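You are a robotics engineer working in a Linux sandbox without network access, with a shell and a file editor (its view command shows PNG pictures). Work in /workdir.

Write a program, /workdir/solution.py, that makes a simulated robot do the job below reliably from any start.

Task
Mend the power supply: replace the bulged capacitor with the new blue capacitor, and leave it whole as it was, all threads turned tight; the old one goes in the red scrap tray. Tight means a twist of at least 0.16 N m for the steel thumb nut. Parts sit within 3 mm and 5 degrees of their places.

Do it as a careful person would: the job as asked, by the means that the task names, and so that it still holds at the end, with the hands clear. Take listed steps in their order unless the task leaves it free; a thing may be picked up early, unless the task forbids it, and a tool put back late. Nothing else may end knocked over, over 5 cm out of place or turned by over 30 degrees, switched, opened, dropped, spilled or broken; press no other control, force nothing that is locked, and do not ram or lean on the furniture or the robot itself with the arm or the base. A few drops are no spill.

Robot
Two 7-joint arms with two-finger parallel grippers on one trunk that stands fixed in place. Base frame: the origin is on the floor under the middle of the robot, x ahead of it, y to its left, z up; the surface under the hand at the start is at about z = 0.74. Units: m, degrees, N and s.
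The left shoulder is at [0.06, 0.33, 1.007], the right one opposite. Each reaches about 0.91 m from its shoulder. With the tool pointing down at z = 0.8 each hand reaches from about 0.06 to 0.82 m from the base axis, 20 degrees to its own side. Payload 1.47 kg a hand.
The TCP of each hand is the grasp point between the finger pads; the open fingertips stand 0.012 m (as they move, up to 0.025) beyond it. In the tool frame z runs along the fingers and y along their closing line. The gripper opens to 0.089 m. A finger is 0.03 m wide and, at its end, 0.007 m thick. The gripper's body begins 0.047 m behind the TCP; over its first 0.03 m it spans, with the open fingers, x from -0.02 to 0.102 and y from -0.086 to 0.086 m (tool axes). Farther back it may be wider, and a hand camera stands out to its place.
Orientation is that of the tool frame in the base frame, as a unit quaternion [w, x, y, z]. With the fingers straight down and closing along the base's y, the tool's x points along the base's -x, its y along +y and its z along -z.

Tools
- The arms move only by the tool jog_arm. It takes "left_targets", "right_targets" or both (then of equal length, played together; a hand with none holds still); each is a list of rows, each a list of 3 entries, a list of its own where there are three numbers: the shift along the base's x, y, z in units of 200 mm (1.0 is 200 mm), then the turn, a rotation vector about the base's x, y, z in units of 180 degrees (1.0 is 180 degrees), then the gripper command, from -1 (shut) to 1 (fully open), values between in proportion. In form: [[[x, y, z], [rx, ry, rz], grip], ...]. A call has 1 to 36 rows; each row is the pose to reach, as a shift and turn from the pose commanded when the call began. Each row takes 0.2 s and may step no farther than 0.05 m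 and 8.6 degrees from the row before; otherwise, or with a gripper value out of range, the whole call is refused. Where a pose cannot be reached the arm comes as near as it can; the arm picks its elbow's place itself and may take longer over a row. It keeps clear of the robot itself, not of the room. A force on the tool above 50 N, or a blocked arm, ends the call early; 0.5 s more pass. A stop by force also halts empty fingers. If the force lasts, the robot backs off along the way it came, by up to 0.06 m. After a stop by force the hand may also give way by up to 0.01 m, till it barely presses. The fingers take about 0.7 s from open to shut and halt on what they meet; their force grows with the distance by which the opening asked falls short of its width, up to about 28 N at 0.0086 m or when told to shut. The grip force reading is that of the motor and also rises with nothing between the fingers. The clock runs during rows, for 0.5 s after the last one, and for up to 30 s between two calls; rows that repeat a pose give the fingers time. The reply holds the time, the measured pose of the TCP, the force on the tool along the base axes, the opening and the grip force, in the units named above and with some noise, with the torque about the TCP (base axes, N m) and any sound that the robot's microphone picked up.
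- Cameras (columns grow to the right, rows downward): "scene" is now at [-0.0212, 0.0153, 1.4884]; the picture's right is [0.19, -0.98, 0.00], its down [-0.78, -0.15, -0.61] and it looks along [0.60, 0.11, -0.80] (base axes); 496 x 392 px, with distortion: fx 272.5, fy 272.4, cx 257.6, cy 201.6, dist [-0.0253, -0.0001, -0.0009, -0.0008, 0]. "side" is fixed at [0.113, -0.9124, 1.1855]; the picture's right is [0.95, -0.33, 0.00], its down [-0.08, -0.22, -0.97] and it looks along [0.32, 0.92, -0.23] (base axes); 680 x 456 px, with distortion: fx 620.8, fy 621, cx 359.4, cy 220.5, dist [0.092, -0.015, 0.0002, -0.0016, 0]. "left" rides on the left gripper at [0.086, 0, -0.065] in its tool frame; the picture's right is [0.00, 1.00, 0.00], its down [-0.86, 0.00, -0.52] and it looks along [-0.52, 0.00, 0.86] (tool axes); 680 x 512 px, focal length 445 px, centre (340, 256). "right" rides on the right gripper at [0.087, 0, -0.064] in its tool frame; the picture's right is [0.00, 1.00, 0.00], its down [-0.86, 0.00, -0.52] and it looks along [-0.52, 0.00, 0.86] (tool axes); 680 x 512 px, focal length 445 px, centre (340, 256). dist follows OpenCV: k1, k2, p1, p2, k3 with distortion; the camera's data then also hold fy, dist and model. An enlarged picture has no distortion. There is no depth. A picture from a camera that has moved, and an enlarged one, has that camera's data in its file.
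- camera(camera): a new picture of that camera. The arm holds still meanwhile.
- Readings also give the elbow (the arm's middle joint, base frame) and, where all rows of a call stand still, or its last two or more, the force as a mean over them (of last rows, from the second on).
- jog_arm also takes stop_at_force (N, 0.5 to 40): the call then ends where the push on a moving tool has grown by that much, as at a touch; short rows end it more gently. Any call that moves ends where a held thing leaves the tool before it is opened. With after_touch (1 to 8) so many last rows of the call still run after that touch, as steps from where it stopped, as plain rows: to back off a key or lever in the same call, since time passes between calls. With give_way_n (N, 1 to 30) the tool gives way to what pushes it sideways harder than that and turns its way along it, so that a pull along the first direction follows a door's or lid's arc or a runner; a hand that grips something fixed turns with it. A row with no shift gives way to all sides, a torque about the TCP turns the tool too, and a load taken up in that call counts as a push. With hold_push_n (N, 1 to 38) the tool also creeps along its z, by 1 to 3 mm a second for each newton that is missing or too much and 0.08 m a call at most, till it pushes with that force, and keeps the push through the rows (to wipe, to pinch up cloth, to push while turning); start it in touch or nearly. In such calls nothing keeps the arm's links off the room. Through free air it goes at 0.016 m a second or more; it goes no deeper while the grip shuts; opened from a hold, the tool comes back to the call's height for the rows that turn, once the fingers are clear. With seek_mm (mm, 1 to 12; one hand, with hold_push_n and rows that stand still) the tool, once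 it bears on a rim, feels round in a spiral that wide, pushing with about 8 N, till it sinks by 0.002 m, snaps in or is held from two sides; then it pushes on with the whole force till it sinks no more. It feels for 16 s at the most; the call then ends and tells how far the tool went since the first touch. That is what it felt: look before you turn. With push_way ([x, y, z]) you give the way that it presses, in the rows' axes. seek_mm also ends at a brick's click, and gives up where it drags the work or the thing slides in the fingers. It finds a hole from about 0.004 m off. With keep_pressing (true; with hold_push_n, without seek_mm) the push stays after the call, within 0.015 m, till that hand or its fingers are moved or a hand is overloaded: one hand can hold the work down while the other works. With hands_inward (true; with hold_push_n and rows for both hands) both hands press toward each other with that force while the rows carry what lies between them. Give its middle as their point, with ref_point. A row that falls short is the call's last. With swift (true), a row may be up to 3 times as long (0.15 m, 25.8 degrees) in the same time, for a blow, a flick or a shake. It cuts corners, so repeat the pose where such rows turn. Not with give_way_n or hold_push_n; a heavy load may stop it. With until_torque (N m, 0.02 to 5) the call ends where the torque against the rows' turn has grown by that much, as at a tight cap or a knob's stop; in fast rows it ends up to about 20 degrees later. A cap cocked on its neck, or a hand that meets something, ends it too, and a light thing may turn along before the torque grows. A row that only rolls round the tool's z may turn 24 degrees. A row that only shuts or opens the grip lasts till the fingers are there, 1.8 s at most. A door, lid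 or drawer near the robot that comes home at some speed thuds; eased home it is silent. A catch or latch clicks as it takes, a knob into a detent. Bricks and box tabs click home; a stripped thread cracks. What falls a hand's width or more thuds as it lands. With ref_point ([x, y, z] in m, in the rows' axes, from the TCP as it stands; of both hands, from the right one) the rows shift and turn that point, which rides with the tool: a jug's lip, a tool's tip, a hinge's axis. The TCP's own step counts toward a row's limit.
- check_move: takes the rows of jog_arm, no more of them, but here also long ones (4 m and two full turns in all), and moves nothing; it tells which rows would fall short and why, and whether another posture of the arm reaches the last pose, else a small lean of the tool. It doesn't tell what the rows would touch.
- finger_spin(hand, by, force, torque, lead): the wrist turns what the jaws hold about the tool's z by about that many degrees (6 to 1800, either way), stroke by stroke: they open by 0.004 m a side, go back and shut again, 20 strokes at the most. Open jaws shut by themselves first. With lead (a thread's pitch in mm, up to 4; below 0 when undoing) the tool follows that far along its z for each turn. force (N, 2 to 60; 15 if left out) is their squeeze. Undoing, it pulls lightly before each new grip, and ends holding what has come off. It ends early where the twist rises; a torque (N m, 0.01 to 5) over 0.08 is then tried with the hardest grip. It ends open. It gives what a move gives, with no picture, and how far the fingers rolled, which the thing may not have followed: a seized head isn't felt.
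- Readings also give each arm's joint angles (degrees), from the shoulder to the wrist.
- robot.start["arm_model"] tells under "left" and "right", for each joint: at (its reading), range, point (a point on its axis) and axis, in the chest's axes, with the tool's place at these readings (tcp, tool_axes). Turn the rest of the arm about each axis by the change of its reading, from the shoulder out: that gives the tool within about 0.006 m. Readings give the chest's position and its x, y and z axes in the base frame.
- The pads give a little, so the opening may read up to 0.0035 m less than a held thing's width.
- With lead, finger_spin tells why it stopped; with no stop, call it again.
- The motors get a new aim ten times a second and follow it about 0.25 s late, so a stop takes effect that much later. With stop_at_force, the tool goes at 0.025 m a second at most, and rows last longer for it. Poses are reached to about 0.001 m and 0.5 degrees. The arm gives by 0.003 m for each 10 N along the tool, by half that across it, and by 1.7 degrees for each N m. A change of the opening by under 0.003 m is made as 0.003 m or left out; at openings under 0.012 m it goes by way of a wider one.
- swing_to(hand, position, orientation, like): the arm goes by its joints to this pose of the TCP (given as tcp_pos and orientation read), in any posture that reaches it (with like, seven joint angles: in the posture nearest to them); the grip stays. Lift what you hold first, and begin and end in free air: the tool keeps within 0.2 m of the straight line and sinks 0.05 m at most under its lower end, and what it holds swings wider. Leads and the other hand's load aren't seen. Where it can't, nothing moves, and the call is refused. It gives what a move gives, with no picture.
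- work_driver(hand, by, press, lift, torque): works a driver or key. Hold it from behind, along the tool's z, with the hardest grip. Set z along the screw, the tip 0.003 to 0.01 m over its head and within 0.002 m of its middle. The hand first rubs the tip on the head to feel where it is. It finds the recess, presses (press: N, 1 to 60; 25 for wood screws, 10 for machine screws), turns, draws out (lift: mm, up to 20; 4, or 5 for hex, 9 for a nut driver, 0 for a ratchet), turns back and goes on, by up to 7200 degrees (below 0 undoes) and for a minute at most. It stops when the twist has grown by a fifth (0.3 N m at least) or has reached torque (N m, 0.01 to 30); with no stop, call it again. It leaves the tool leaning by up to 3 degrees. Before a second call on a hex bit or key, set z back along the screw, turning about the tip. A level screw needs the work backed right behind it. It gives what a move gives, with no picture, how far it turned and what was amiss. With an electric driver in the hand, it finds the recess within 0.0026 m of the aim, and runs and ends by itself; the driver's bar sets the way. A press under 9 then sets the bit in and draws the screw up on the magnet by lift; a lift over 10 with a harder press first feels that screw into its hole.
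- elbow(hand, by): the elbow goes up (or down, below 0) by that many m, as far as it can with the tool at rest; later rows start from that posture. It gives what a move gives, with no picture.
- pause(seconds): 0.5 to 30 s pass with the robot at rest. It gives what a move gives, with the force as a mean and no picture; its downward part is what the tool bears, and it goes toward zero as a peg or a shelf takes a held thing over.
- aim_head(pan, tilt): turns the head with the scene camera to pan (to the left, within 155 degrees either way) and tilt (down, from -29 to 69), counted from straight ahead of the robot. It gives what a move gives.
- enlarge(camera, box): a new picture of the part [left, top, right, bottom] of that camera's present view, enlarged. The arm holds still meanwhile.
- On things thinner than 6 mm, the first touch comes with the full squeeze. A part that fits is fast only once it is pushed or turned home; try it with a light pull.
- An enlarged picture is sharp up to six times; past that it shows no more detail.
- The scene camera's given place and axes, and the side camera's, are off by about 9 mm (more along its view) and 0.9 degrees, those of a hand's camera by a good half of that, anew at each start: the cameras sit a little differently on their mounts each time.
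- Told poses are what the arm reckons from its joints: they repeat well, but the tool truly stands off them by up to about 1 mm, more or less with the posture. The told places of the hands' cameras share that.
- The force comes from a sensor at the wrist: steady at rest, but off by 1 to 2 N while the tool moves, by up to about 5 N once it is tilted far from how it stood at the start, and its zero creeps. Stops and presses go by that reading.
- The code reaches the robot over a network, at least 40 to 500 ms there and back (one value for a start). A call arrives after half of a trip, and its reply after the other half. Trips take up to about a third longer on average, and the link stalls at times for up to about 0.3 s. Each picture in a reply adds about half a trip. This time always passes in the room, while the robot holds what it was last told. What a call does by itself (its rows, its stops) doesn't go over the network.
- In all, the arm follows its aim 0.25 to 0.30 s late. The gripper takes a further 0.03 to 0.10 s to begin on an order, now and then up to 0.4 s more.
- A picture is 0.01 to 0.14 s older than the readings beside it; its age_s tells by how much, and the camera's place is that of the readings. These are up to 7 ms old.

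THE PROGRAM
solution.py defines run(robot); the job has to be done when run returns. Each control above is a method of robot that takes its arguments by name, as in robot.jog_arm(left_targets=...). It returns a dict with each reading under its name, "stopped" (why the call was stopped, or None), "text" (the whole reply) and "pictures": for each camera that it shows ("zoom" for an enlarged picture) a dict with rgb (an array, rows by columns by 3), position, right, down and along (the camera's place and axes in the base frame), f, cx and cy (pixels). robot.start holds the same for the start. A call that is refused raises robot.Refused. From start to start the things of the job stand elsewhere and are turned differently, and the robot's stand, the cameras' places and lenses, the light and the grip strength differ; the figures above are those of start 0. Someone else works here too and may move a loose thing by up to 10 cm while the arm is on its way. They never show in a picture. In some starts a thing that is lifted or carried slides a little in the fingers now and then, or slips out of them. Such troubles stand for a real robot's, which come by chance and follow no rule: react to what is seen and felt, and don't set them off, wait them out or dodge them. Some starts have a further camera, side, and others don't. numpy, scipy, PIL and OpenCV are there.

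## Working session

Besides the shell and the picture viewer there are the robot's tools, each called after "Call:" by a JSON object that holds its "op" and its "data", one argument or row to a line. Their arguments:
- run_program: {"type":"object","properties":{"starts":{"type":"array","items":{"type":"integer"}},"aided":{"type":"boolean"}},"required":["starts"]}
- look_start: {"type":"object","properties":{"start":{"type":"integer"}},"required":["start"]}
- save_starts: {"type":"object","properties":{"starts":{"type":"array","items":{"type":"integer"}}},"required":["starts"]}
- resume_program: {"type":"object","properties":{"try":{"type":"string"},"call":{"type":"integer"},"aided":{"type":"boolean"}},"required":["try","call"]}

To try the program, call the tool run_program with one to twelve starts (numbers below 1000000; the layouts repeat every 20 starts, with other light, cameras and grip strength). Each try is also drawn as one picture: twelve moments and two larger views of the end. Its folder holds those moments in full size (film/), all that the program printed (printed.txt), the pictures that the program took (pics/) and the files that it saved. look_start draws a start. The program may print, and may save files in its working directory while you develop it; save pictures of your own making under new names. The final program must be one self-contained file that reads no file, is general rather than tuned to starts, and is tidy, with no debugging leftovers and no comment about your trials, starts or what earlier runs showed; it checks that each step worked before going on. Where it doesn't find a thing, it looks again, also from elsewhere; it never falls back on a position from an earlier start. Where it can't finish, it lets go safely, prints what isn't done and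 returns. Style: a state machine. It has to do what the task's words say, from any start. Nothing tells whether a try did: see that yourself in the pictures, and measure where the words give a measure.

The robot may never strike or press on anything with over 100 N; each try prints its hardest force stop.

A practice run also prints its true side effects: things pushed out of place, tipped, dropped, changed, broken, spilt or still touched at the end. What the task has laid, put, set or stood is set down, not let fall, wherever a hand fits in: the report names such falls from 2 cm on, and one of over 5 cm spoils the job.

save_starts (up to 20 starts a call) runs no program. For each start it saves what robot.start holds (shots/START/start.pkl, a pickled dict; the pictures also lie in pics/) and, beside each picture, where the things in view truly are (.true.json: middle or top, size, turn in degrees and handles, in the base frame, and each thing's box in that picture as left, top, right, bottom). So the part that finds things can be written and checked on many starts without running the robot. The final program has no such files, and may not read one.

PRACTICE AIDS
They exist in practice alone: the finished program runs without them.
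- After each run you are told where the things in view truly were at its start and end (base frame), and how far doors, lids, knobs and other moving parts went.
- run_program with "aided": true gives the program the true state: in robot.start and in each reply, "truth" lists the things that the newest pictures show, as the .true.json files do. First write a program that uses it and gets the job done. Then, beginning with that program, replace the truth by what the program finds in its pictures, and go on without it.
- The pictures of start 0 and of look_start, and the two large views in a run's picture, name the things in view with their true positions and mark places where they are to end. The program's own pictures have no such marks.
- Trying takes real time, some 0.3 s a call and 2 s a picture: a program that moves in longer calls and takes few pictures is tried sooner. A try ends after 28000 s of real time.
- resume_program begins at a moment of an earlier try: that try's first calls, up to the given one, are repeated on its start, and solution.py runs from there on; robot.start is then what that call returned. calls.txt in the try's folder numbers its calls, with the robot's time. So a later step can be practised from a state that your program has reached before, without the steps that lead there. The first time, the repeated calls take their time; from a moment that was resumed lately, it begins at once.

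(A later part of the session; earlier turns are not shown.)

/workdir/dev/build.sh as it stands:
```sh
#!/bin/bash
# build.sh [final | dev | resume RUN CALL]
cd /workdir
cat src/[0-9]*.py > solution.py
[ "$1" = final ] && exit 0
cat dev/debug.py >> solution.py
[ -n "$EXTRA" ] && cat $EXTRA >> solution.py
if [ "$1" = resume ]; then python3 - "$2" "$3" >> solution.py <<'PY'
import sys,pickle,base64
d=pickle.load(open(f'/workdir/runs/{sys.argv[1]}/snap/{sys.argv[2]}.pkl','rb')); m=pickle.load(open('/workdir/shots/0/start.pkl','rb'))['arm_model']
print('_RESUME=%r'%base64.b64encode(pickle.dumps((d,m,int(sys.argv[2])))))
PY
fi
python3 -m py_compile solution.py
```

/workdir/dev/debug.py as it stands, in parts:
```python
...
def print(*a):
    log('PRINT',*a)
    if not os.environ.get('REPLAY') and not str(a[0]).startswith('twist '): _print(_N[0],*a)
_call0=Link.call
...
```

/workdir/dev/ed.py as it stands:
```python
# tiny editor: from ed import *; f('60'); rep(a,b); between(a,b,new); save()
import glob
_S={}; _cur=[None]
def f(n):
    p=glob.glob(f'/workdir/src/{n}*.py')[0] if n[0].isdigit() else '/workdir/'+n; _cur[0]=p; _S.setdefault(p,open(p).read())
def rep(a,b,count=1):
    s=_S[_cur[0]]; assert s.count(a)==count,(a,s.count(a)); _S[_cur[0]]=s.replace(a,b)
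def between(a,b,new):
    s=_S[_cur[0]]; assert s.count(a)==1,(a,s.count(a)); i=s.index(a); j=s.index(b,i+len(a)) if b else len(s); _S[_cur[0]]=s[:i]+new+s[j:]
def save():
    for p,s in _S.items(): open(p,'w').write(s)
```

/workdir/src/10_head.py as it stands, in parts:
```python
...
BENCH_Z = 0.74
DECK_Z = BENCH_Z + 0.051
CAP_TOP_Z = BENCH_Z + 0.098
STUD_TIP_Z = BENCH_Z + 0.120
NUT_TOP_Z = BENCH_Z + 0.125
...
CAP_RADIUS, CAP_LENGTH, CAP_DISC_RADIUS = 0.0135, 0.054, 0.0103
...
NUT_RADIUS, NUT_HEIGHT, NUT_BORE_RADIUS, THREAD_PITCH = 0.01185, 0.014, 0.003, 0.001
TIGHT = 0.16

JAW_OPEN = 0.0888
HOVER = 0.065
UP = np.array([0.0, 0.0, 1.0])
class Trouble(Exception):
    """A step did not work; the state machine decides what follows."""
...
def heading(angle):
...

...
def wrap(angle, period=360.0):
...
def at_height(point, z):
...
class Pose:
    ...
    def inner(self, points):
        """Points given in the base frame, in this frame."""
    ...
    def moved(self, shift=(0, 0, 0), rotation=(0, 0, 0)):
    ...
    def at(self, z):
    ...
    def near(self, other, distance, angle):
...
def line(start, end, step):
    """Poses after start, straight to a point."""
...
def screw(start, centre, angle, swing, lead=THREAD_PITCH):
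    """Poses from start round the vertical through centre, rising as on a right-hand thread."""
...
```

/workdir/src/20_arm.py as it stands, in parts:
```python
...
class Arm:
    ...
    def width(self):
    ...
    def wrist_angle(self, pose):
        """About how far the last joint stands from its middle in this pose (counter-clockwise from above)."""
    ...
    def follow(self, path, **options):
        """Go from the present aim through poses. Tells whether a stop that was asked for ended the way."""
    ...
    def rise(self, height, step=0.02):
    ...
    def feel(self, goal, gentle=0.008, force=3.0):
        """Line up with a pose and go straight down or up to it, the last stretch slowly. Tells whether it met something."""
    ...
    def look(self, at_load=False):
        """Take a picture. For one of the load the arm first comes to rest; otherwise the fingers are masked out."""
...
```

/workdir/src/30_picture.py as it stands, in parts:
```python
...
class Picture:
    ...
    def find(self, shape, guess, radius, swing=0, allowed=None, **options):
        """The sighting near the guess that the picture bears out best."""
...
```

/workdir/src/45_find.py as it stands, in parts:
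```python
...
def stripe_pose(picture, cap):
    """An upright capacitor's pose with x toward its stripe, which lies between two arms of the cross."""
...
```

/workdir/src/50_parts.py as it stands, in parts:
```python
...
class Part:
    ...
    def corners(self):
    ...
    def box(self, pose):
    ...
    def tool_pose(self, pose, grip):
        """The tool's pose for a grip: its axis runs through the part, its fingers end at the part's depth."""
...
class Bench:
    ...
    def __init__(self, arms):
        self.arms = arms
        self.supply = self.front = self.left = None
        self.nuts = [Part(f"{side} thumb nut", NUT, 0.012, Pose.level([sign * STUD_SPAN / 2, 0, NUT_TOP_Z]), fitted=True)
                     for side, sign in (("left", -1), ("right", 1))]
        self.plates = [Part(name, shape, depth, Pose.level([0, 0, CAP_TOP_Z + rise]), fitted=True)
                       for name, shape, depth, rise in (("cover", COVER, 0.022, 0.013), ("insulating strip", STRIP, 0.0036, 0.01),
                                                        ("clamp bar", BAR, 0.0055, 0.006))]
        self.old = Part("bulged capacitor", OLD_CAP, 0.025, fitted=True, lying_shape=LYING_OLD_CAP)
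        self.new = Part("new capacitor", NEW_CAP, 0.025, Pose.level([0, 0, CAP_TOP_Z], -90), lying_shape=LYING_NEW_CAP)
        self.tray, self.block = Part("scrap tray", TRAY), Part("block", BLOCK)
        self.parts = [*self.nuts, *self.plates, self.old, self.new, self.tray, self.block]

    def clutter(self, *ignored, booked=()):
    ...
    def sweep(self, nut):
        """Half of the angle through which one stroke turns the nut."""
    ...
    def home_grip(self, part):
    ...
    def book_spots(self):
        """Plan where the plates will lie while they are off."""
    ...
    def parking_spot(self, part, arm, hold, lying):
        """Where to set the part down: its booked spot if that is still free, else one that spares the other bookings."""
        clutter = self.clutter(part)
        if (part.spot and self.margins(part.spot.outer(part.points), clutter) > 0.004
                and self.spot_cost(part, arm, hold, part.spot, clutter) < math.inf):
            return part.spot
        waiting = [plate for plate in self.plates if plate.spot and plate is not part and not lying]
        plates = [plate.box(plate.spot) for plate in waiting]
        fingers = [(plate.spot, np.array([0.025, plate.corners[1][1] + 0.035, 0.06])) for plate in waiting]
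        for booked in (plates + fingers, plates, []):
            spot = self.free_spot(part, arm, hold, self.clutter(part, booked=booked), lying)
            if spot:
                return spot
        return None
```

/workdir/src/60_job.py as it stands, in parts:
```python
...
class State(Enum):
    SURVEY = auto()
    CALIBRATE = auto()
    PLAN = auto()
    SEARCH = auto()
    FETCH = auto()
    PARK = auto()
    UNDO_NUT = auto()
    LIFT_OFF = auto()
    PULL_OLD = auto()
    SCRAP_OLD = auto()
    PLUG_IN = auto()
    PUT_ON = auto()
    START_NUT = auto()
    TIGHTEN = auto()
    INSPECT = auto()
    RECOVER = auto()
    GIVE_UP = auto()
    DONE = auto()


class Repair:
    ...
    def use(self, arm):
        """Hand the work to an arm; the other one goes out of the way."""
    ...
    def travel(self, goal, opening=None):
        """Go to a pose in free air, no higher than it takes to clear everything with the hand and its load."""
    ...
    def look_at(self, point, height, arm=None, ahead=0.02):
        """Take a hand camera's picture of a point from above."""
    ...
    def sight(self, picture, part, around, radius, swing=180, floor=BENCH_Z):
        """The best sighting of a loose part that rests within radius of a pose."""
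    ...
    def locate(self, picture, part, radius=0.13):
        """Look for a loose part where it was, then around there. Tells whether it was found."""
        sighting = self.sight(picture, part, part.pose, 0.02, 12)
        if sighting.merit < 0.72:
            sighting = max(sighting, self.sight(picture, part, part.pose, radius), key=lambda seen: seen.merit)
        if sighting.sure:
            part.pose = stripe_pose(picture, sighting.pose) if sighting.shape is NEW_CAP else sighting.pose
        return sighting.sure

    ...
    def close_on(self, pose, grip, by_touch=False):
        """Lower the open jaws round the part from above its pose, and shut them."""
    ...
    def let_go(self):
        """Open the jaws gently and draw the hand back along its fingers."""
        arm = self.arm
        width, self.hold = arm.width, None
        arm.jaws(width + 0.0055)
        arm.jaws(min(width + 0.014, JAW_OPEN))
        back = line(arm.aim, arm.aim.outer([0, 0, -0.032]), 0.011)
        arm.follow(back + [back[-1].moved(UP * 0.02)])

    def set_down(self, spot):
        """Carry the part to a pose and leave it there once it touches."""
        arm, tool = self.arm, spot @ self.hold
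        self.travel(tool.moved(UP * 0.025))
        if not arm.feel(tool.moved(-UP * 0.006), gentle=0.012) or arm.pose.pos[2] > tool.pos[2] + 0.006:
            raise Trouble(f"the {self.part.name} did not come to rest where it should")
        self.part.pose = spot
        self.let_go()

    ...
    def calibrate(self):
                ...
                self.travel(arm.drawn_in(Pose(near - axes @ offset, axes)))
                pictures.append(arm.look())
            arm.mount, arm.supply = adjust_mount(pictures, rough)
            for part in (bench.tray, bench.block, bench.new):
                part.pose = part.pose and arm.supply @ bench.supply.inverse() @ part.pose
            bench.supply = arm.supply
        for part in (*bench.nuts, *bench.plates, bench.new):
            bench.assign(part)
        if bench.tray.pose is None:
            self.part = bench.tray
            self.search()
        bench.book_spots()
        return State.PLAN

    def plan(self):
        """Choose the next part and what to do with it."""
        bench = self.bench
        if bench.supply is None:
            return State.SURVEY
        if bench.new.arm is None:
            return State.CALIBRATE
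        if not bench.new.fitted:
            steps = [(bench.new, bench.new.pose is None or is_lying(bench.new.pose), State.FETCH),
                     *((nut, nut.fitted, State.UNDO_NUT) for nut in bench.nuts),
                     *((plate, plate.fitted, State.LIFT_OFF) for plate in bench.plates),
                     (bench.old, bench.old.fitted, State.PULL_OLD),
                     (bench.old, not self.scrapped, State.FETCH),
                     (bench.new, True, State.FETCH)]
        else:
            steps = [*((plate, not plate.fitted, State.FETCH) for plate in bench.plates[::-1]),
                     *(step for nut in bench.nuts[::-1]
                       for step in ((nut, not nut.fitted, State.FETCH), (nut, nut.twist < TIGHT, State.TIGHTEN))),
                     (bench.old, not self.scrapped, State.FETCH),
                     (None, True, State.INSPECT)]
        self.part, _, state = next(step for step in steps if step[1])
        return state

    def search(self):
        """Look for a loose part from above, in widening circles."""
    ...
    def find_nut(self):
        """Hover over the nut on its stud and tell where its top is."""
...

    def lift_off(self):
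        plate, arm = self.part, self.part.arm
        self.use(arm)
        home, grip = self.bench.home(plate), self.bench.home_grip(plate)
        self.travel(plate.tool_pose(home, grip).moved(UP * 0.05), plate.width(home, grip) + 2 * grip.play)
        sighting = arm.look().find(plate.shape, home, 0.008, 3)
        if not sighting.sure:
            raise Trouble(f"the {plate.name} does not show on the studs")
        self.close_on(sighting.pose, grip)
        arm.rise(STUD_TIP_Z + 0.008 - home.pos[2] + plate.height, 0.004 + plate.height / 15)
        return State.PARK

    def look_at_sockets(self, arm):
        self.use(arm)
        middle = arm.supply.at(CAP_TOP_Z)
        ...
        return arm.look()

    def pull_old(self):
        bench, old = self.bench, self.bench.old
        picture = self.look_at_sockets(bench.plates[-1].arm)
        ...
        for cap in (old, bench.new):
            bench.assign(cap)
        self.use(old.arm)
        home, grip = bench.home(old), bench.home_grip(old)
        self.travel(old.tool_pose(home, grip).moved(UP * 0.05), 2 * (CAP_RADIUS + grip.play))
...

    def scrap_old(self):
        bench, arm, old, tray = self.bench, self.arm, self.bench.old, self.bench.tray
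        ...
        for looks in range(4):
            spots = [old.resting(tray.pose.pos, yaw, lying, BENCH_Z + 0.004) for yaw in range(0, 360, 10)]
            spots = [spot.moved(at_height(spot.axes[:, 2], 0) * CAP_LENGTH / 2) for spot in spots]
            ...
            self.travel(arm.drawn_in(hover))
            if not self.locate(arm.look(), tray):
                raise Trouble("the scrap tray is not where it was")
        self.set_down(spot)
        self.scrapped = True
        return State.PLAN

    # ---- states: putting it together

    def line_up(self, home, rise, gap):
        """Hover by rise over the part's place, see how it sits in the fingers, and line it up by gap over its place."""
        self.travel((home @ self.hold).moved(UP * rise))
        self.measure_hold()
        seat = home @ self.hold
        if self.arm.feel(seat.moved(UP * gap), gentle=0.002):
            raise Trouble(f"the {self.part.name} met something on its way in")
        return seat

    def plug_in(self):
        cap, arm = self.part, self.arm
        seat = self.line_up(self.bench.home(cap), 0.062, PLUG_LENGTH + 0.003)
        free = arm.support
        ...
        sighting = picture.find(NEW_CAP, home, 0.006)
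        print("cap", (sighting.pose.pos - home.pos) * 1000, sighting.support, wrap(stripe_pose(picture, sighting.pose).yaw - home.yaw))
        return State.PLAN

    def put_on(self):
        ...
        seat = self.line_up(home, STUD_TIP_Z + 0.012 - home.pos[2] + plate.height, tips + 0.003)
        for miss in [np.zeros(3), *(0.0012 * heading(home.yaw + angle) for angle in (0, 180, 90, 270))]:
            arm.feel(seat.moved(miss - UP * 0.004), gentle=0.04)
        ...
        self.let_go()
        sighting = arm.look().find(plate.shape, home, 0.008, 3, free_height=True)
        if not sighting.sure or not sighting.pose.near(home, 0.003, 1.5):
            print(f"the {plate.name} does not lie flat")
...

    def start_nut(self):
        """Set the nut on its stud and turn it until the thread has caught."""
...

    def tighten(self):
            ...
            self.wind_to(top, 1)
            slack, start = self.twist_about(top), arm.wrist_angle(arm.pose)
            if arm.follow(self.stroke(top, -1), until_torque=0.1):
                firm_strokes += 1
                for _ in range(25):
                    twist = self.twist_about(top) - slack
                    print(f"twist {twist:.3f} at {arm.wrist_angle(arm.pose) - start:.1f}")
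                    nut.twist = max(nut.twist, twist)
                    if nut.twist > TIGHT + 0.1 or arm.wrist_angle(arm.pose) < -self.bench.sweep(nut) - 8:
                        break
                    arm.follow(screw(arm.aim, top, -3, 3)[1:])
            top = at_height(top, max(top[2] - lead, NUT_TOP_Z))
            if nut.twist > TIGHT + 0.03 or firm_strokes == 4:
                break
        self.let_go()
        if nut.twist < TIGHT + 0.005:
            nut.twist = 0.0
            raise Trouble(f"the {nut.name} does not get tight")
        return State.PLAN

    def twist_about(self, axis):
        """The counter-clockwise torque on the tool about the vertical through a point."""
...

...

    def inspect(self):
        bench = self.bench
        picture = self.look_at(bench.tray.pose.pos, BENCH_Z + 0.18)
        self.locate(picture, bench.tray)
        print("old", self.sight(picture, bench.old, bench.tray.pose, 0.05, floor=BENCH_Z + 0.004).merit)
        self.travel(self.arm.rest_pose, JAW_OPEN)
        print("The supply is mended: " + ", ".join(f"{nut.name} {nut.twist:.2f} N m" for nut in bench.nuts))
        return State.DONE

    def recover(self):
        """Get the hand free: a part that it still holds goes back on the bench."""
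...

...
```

View /workdir/runs/020_start1/film.png

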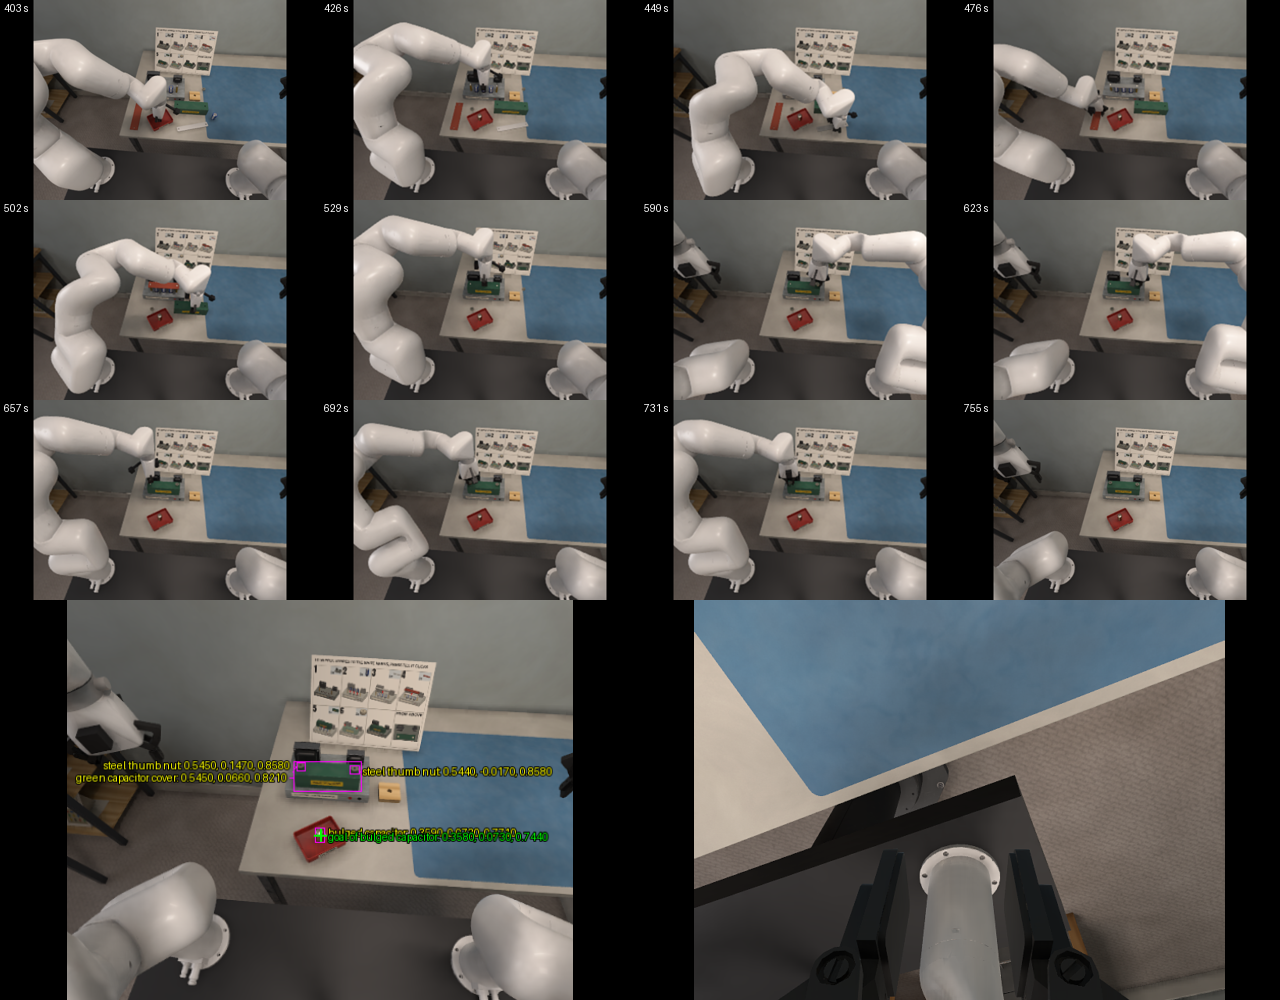

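```bash
cd /workdir
PYTHONPATH=dev python3 - <<'E'
from ed import *
f('10')
rep("TIGHT = 0.16\n","TIGHT, SURELY_TIGHT, WELL_TIGHT = 0.16, 0.18, 0.23\n")
f('60')
rep("    PULL_OLD = auto()\n","    FIND_OLD = auto()\n    UNPLUG = auto()\n")
rep("(bench.old, bench.old.fitted, State.PULL_OLD),","(bench.old, bench.old.fitted, State.FIND_OLD),")
rep('''        arm.follow(back + [back[-1].moved(UP * 0.02)])''','''        arm.follow(back + line(back[-1], back[-1].pos + UP * (HOVER - 0.032), 0.02))''')
rep('''        if not arm.feel(tool.moved(-UP * 0.006), gentle=0.012) or arm.pose.pos[2] > tool.pos[2] + 0.006:
''','''        if not arm.feel(tool.moved(-UP * 0.008), gentle=0.014) or arm.pose.pos[2] > tool.pos[2] + 0.008:
            self.bench.blocked.append(self.part.box(spot))
''')
between('''    def lift_off(self):''','''    def look_at_sockets''','''    def plate_on_studs(self):
        """Hover over the plate's place in the supply; tells its pose if it lies flat there, else None."""
        plate = self.part
        self.use(plate.arm)
        home, grip = self.bench.home(plate), self.bench.home_grip(plate)
        self.travel(plate.tool_pose(home, grip).moved(UP * HOVER), plate.width(home, grip) + 2 * grip.play)
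        sighting = self.arm.look().find(plate.shape, home, 0.008, 3, free_height=True)
        return sighting.pose.at(home.pos[2]) if sighting.sure and sighting.pose.near(home, 0.0035, 1.5) else None

    def lift_off(self):
        plate, pose = self.part, self.plate_on_studs()
        if pose is None:
            raise Trouble(f"the {plate.name} does not show on the studs")
        self.close_on(pose, self.bench.home_grip(plate))
        self.arm.rise(STUD_TIP_Z + 0.008 - pose.pos[2] + plate.height, 0.004 + plate.height / 15)
        return State.PARK

''')
rep('''    def pull_old(self):
''','''    def find_old(self):
''')
between('''        self.use(old.arm)
        home, grip = bench.home(old)''','''    def scrap_old''','''        return State.UNPLUG

    def unplug(self):
        cap = self.part
        self.use(cap.arm)
        home, grip = self.bench.home(cap), self.bench.home_grip(cap)
        self.travel(cap.tool_pose(home, grip).moved(UP * 0.05), 2 * (CAP_RADIUS + grip.play))
        self.close_on(home, grip)
        self.arm.rise(0.025, 0.002)
        return State.SCRAP_OLD if cap is self.bench.old else State.PARK

''')
rep('''            if not self.locate(arm.look(), tray):
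                raise Trouble("the scrap tray is not where it was")
        self.set_down(spot)
        self.scrapped = True
        return State.PLAN
''','''            if not self.locate(arm.look(), tray):
                tray.pose = None
                return State.PARK
        self.set_down(spot)
        return State.CHECK_TRAY

    def check_tray(self):
        """See whether the old capacitor is in the tray."""
        old, tray = self.bench.old, self.bench.tray
        picture = self.look_at(tray.pose.pos, BENCH_Z + 0.18)
        if not self.locate(picture, tray):
            tray.pose = None
            return State.PLAN
        sighting = self.sight(picture, old, tray.pose, 0.08, floor=TRAY_FLOOR_Z)
        middle = old.box(sighting.pose)[0].pos
        self.scrapped = sighting.merit > 0.45 and all(abs(tray.pose.inner(middle)[:2]) < tray.corners[1][:2])
        if self.scrapped:
            old.pose = sighting.pose
        return State.PLAN
''')
rep("BENCH_Z + 0.004) for yaw","TRAY_FLOOR_Z) for yaw")
rep("    SCRAP_OLD = auto()\n","    SCRAP_OLD = auto()\n    CHECK_TRAY = auto()\n")
rep('''        print("cap", (sighting.pose.pos - home.pos) * 1000, sighting.support, wrap(stripe_pose(picture, sighting.pose).yaw - home.yaw))
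        return State.PLAN
''','''        if not sighting.sure or not stripe_pose(picture, sighting.pose).near(home, 0.0025, 3.5):
            print("the new capacitor does not stand true in its socket")
            return State.UNPLUG
        return State.PLAN
''')
rep('''        for miss in [np.zeros(3), *(0.0012 * heading(home.yaw + angle) for angle in (0, 180, 90, 270))]:''',
'''        for miss in [np.zeros(3), *(0.001 * heading(home.yaw + angle) for angle in (0, 180, 90, 270, 45, 225, 135, 315))]:''')
between('''        sighting = arm.look().find(plate.shape, home, 0.008, 3, free_height=True)
        if not sighting.sure or not sighting.pose.near(home, 0.003, 1.5):''','''    def start_nut''','''        if self.plate_on_studs() is None:
            plate.fitted, plate.pose = False, home
            raise Trouble(f"the {plate.name} does not lie flat")
        return State.PLAN

''')
between('''                firm_strokes += 1
''','''    def twist_about''','''                firm_strokes += 1
                for _ in range(16):
                    arm.follow(screw(arm.aim, top, -3.5, 3.5)[1:] * 3)
                    nut.twist = max(nut.twist, self.twist_about(top) - slack)
                    if nut.twist > WELL_TIGHT or arm.wrist_angle(arm.pose) < -self.bench.sweep(nut) - 8:
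                        break
            top = at_height(top, max(top[2] - lead, NUT_TOP_Z))
            if nut.twist > WELL_TIGHT or firm_strokes == 3 and nut.twist > SURELY_TIGHT or firm_strokes == 5:
                break
        self.let_go()
        if nut.twist < SURELY_TIGHT:
            raise Trouble(f"the {nut.name} does not get tight")
        if self.find_nut()[2] > NUT_TOP_Z + 0.0025:
            print(f"the {nut.name} binds before it is down")
            return State.UNDO_NUT
        return State.PLAN

''')
rep("slack, start = self.twist_about(top), arm.wrist_angle(arm.pose)","slack = self.twist_about(top)")
rep("(nut, nut.twist < TIGHT, State.TIGHTEN)","(nut, nut.twist < SURELY_TIGHT, State.TIGHTEN)")
between('''    def inspect(self):''','''    def recover''','''    def inspect(self):
        self.check_tray()
        if not self.scrapped or self.bench.tray.pose is None:
            return State.PLAN
        self.travel(self.arm.rest_pose, JAW_OPEN)
        print("The supply is mended: " + ", ".join(f"{nut.name} {nut.twist:.2f} N m" for nut in self.bench.nuts))
        return State.DONE

''')
rep('''        if not bench.new.fitted:
            steps =''','''        if bench.tray.pose is None:
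            steps = [(bench.tray, True, State.SEARCH)]
        elif not bench.new.fitted:
            steps =''')
rep('''        if bench.tray.pose is None:
            self.part = bench.tray
            self.search()
        bench.book_spots()
''','''        bench.book_spots()
''')
rep("if sighting.merit < 0.72:","if sighting.merit < 0.66:")
f('10')
rep("DECK_Z = BENCH_Z + 0.051\n","TRAY_FLOOR_Z = BENCH_Z + 0.004\nDECK_Z = BENCH_Z + 0.051\n")
f('50')
rep('''        self.supply = self.front = self.left = None
''','''        self.supply = self.front = self.left = None
        self.blocked = []
''')
rep('''        clutter = self.clutter(part)
        if (part.spot''','''        clutter = self.clutter(part, booked=self.blocked)
        if (part.spot''')
rep("self.clutter(part, booked=booked), lying)","self.clutter(part, booked=booked + self.blocked), lying)")
f('dev/debug.py')
rep(''' and not str(a[0]).startswith('twist ')''','')
save()
E
dev/build.sh dev
```

```text
(no output)
```

Call:
{"op": "run_program", "data": {
  "starts": [0,2,3,4,5,6,7,9],
  "aided": true
}}

```text
start 0: the program ran to its end; ended at 657 s after 290 calls; force stops 0; side effects: none; picture: runs/021_start0/film.png
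truly, at the start (base frame, m): green capacitor cover middle [0.545, 0.165, 0.821], turned -90.0 degrees; blue capacitor middle [0.457, 0.005, 0.753], turned -39.0 degrees; steel thumb nut middle [0.545, 0.247, 0.858], turned -90.0 degrees; steel thumb nut middle [0.545, 0.083, 0.858], turned -90.0 degrees; red scrap tray top [0.424, 0.287, 0.744], turned -81.0 degrees; small plywood block middle [0.55, -0.04, 0.749], turned -90.0 degrees; red scrap tray middle [0.424, 0.287, 0.754], turned -81.0 degrees; power supply chassis middle [0.59, 0.165, 0.8], turned -90.0 degrees
truly, at the end (base frame, m): green capacitor cover middle [0.543, 0.164, 0.821], turned -89.0 degrees; blue capacitor middle [0.543, 0.164, 0.81], turned -90.0 degrees; steel thumb nut middle [0.542, 0.246, 0.863], turned 145.0 degrees; steel thumb nut middle [0.544, 0.082, 0.858], turned 85.0 degrees; bulged capacitor middle [0.423, 0.289, 0.771], turned -80.0 degrees; red scrap tray top [0.424, 0.287, 0.744], turned -81.0 degrees; red scrap tray middle [0.424, 0.287, 0.754], turned -81.0 degrees
265 start_nut: the load left the left hand
276 fetch: no hand can get at the left thumb nut
279 fetch: no hand can get at the left thumb nut
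282 fetch: no hand can get at the left thumb nut
285 fetch: no hand can get at the left thumb nut
288 fetch: no hand can get at the left thumb nut
290 Not done: the left thumb nut is not in its place; the left thumb nut is not known to be tight

start 2: the program ran to its end; ended at 990 s after 393 calls; force stops 0; side effects: none; picture: runs/021_start2/film.png
truly, at the start (base frame, m): green capacitor cover middle [0.658, 0.042, 0.821], turned -45.0 degrees; blue capacitor middle [0.713, -0.123, 0.753], turned -180.0 degrees; steel thumb nut middle [0.6, 0.1, 0.858], turned -45.0 degrees; steel thumb nut middle [0.716, -0.016, 0.858], turned -45.0 degrees; red scrap tray top [0.487, 0.008, 0.744], turned -81.0 degrees; red scrap tray middle [0.487, 0.008, 0.754], turned -81.0 degrees
truly, at the end (base frame, m): aluminium clamp bar middle [0.658, 0.042, 0.841], turned -45.0 degrees; red insulating strip middle [0.382, -0.055, 0.742], turned -46.0 degrees; green capacitor cover middle [0.557, -0.093, 0.77], turned -136.0 degrees; blue capacitor middle [0.625, 0.075, 0.811], turned -45.0 degrees; blue capacitor middle [0.657, 0.042, 0.81], turned -46.0 degrees; blue capacitor middle [0.69, 0.01, 0.811], turned -45.0 degrees; steel thumb nut middle [0.574, -0.145, 0.747], turned -18.0 degrees; steel thumb nut middle [0.646, -0.197, 0.747], turned -7.0 degrees; bulged capacitor middle [0.486, 0.007, 0.771], turned -59.0 degrees; red scrap tray top [0.487, 0.008, 0.744], turned -81.0 degrees
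248 put_on: the clamp bar does not go over the studs
284 put_on: the clamp bar does not go over the studs
318 put_on: the clamp bar does not go over the studs
352 put_on: the clamp bar does not go over the studs
386 put_on: the clamp bar does not go over the studs
393 Not done: the cover is not in its place; the insulating strip is not in its place; the clamp bar is not in its place; the left thumb nut is not in its place; the right thumb nut is not in its place; the left thumb nut is not known to be tight; the right thumb nut is not known to be tight

start 3: the program ran to its end; ended at 767 s after 320 calls; force stops 0; side effects: none; picture: runs/021_start3/film.png
truly, at the start (base frame, m): green capacitor cover middle [0.545, 0.015, 0.821], turned -90.0 degrees; blue capacitor middle [0.485, -0.152, 0.753], turned 31.0 degrees; steel thumb nut middle [0.545, 0.097, 0.858], turned -90.0 degrees; steel thumb nut middle [0.545, -0.067, 0.858], turned -90.0 degrees; red scrap tray top [0.362, 0.003, 0.744], turned -77.0 degrees; small plywood block middle [0.55, -0.19, 0.749], turned -90.0 degrees; red scrap tray middle [0.362, 0.003, 0.754], turned -77.0 degrees; power supply chassis middle [0.59, 0.015, 0.8], turned -90.0 degrees
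truly, at the end (base frame, m): green capacitor cover middle [0.546, 0.015, 0.821], turned -90.0 degrees; blue capacitor middle [0.545, 0.015, 0.81], turned -90.0 degrees; steel thumb nut middle [0.545, 0.097, 0.858], turned 49.0 degrees; steel thumb nut middle [0.545, -0.067, 0.858], turned 50.0 degrees; bulged capacitor middle [0.364, 0.003, 0.771], turned -100.0 degrees; red scrap tray top [0.362, 0.003, 0.744], turned -77.0 degrees
320 The supply is mended: left thumb nut 0.24 N m, right thumb nut 0.25 N m

start 4: the program ran to its end; ended at 758 s after 321 calls; force stops 0; side effects: none; picture: runs/021_start4/film.png
truly, at the start (base frame, m): green capacitor cover middle [0.545, -0.035, 0.821], turned -90.0 degrees; blue capacitor middle [0.431, -0.065, 0.753], turned 113.0 degrees; steel thumb nut middle [0.545, 0.047, 0.858], turned -90.0 degrees; steel thumb nut middle [0.545, -0.117, 0.858], turned -90.0 degrees; red scrap tray top [0.414, 0.091, 0.744], turned -60.0 degrees; red scrap tray middle [0.414, 0.091, 0.754], turned -60.0 degrees; power supply chassis middle [0.59, -0.035, 0.8], turned -90.0 degrees; small plywood block middle [0.55, -0.24, 0.749], turned -90.0 degrees
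truly, at the end (base frame, m): green capacitor cover middle [0.545, -0.034, 0.821], turned -90.0 degrees; blue capacitor middle [0.545, -0.035, 0.81], turned -90.0 degrees; steel thumb nut middle [0.545, 0.047, 0.858], turned 46.0 degrees; steel thumb nut middle [0.545, -0.117, 0.858], turned -5.0 degrees; bulged capacitor middle [0.415, 0.091, 0.771], turned -70.0 degrees; red scrap tray top [0.414, 0.091, 0.744], turned -60.0 degrees; small plywood block middle [0.55, -0.24, 0.749], turned -90.0 degrees
321 The supply is mended: left thumb nut 0.24 N m, right thumb nut 0.26 N m

start 5: the program ran to its end; ended at 837 s after 372 calls; force stops 0; side effects: none; picture: runs/021_start5/film.png
truly, at the start (base frame, m): green capacitor cover middle [0.595, 0.065, 0.821], turned -90.0 degrees; blue capacitor middle [0.483, 0.077, 0.753], turned 73.0 degrees; steel thumb nut middle [0.595, 0.147, 0.858], turned -90.0 degrees; steel thumb nut middle [0.595, -0.017, 0.858], turned -90.0 degrees; red scrap tray top [0.414, 0.197, 0.744], turned -96.0 degrees; red scrap tray middle [0.414, 0.197, 0.754], turned -96.0 degrees; small plywood block middle [0.6, -0.14, 0.749], turned -90.0 degrees; power supply chassis middle [0.64, 0.065, 0.8], turned -90.0 degrees
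truly, at the end (base frame, m): green capacitor cover middle [0.595, 0.065, 0.821], turned -90.0 degrees; blue capacitor middle [0.595, 0.065, 0.81], turned -90.0 degrees; steel thumb nut middle [0.595, 0.147, 0.858], turned -155.0 degrees; steel thumb nut middle [0.595, -0.017, 0.858], turned -11.0 degrees; bulged capacitor middle [0.416, 0.196, 0.771], turned -71.0 degrees; red scrap tray top [0.414, 0.197, 0.744], turned -96.0 degrees; red scrap tray middle [0.414, 0.197, 0.754], turned -96.0 degrees
117 park: the load left the left hand
173 fetch: the new capacitor does not keep its place
227 fetch: the load left the left hand
316 fetch: the left jaws stand at 0 mm, not at 24
372 The supply is mended: left thumb nut 0.24 N m, right thumb nut 0.29 N m

start 6: the program ran to its end; ended at 419 s after 167 calls; force stops 0; side effects: none; picture: runs/021_start6/film.png
truly, at the start (base frame, m): green capacitor cover middle [0.545, 0.115, 0.821], turned -90.0 degrees; blue capacitor middle [0.445, -0.04, 0.753], turned 13.0 degrees; steel thumb nut middle [0.545, 0.197, 0.858], turned -90.0 degrees; steel thumb nut middle [0.545, 0.033, 0.858], turned -90.0 degrees; red scrap tray top [0.335, 0.153, 0.744], turned -107.0 degrees; small plywood block middle [0.55, -0.09, 0.749], turned -90.0 degrees; red scrap tray middle [0.335, 0.153, 0.754], turned -107.0 degrees; power supply chassis middle [0.59, 0.115, 0.8], turned -90.0 degrees
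truly, at the end (base frame, m): aluminium clamp bar middle [0.384, 0.261, 0.743], turned -14.0 degrees; red insulating strip middle [0.369, -0.152, 0.742], turned -45.0 degrees; green capacitor cover middle [0.419, 0.022, 0.77], turned -105.0 degrees; blue capacitor middle [0.545, 0.161, 0.811], turned -90.0 degrees; blue capacitor middle [0.531, -0.19, 0.767], turned -166.0 degrees; blue capacitor middle [0.545, 0.069, 0.811], turned -90.0 degrees; steel thumb nut middle [0.47, -0.103, 0.747], turned -24.0 degrees; steel thumb nut middle [0.431, 0.16, 0.747], turned 72.0 degrees; bulged capacitor middle [0.468, 0.206, 0.754], turned -104.0 degrees; red scrap tray top [0.335, 0.153, 0.744], turned -107.0 degrees; red scrap tray middle [0.335, 0.153, 0.754], turned -107.0 degrees
135 scrap_old: the load left the left hand
142 fetch: the fingers did not get down round the bulged capacitor
148 fetch: the fingers did not get down round the bulged capacitor
153 fetch: the fingers did not get down round the bulged capacitor
159 fetch: the fingers did not get down round the bulged capacitor
165 fetch: the fingers did not get down round the bulged capacitor
167 Not done: the new capacitor is not in its place; the cover is not in its place; the insulating strip is not in its place; the clamp bar is not in its place; the left thumb nut is not in its place; the right thumb nut is not in its place; the left thumb nut is not known to be tight; the right thumb nut is not known to be tight; the bulged capacitor is not in the scrap tray

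start 7: the program ran to its end; ended at 728 s after 312 calls; force stops 0; side effects: none; picture: runs/021_start7/film.png
truly, at the start (base frame, m): green capacitor cover middle [0.495, 0.015, 0.821], turned -90.0 degrees; blue capacitor middle [0.356, 0.001, 0.753], turned 73.0 degrees; steel thumb nut middle [0.495, 0.097, 0.858], turned -90.0 degrees; steel thumb nut middle [0.495, -0.067, 0.858], turned -90.0 degrees; red scrap tray top [0.326, 0.146, 0.744], turned -100.0 degrees; red scrap tray middle [0.326, 0.146, 0.754], turned -100.0 degrees; power supply chassis middle [0.54, 0.015, 0.8], turned -90.0 degrees; small plywood block middle [0.5, -0.19, 0.749], turned -90.0 degrees
truly, at the end (base frame, m): green capacitor cover middle [0.495, 0.015, 0.821], turned -90.0 degrees; blue capacitor middle [0.495, 0.015, 0.811], turned -90.0 degrees; steel thumb nut middle [0.495, 0.097, 0.858], turned 53.0 degrees; steel thumb nut middle [0.494, -0.067, 0.858], turned 51.0 degrees; bulged capacitor middle [0.327, 0.146, 0.771], turned -90.0 degrees; red scrap tray top [0.326, 0.146, 0.744], turned -100.0 degrees; red scrap tray middle [0.326, 0.146, 0.754], turned -100.0 degrees; small plywood block middle [0.5, -0.19, 0.749], turned -90.0 degrees
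312 The supply is mended: left thumb nut 0.25 N m, right thumb nut 0.30 N m

start 9: the program ran to its end; ended at 59 s after 35 calls; force stops 0; side effects: none; picture: runs/021_start9/film.png
truly, at the start (base frame, m): green capacitor cover middle [0.545, -0.035, 0.821], turned -90.0 degrees; blue capacitor middle [0.475, -0.081, 0.753], turned -73.0 degrees; steel thumb nut middle [0.545, 0.047, 0.858], turned -90.0 degrees; steel thumb nut middle [0.545, -0.117, 0.858], turned -90.0 degrees; red scrap tray top [0.384, -0.031, 0.744], turned -87.0 degrees; small plywood block middle [0.55, -0.24, 0.749], turned -90.0 degrees; red scrap tray middle [0.384, -0.031, 0.754], turned -87.0 degrees; power supply chassis middle [0.59, -0.035, 0.8], turned -90.0 degrees
truly, at the end (base frame, m): green capacitor cover middle [0.545, -0.035, 0.821], turned -90.0 degrees; blue capacitor middle [0.475, -0.081, 0.753], turned -73.0 degrees; steel thumb nut middle [0.545, 0.047, 0.858], turned -90.0 degrees; steel thumb nut middle [0.545, -0.117, 0.858], turned -90.0 degrees; red scrap tray top [0.384, -0.031, 0.744], turned -87.0 degrees; small plywood block middle [0.55, -0.24, 0.749], turned -90.0 degrees
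21 calibrate: the cover does not show to the left hand
24 calibrate: the cover does not show to the left hand
27 calibrate: the cover does not show to the left hand
30 calibrate: the cover does not show to the left hand
33 calibrate: the cover does not show to the left hand
35 Not done: the new capacitor is not in its place; the left thumb nut is not known to be tight; the right thumb nut is not known to be tight; the bulged capacitor is not in the scrap tray
```

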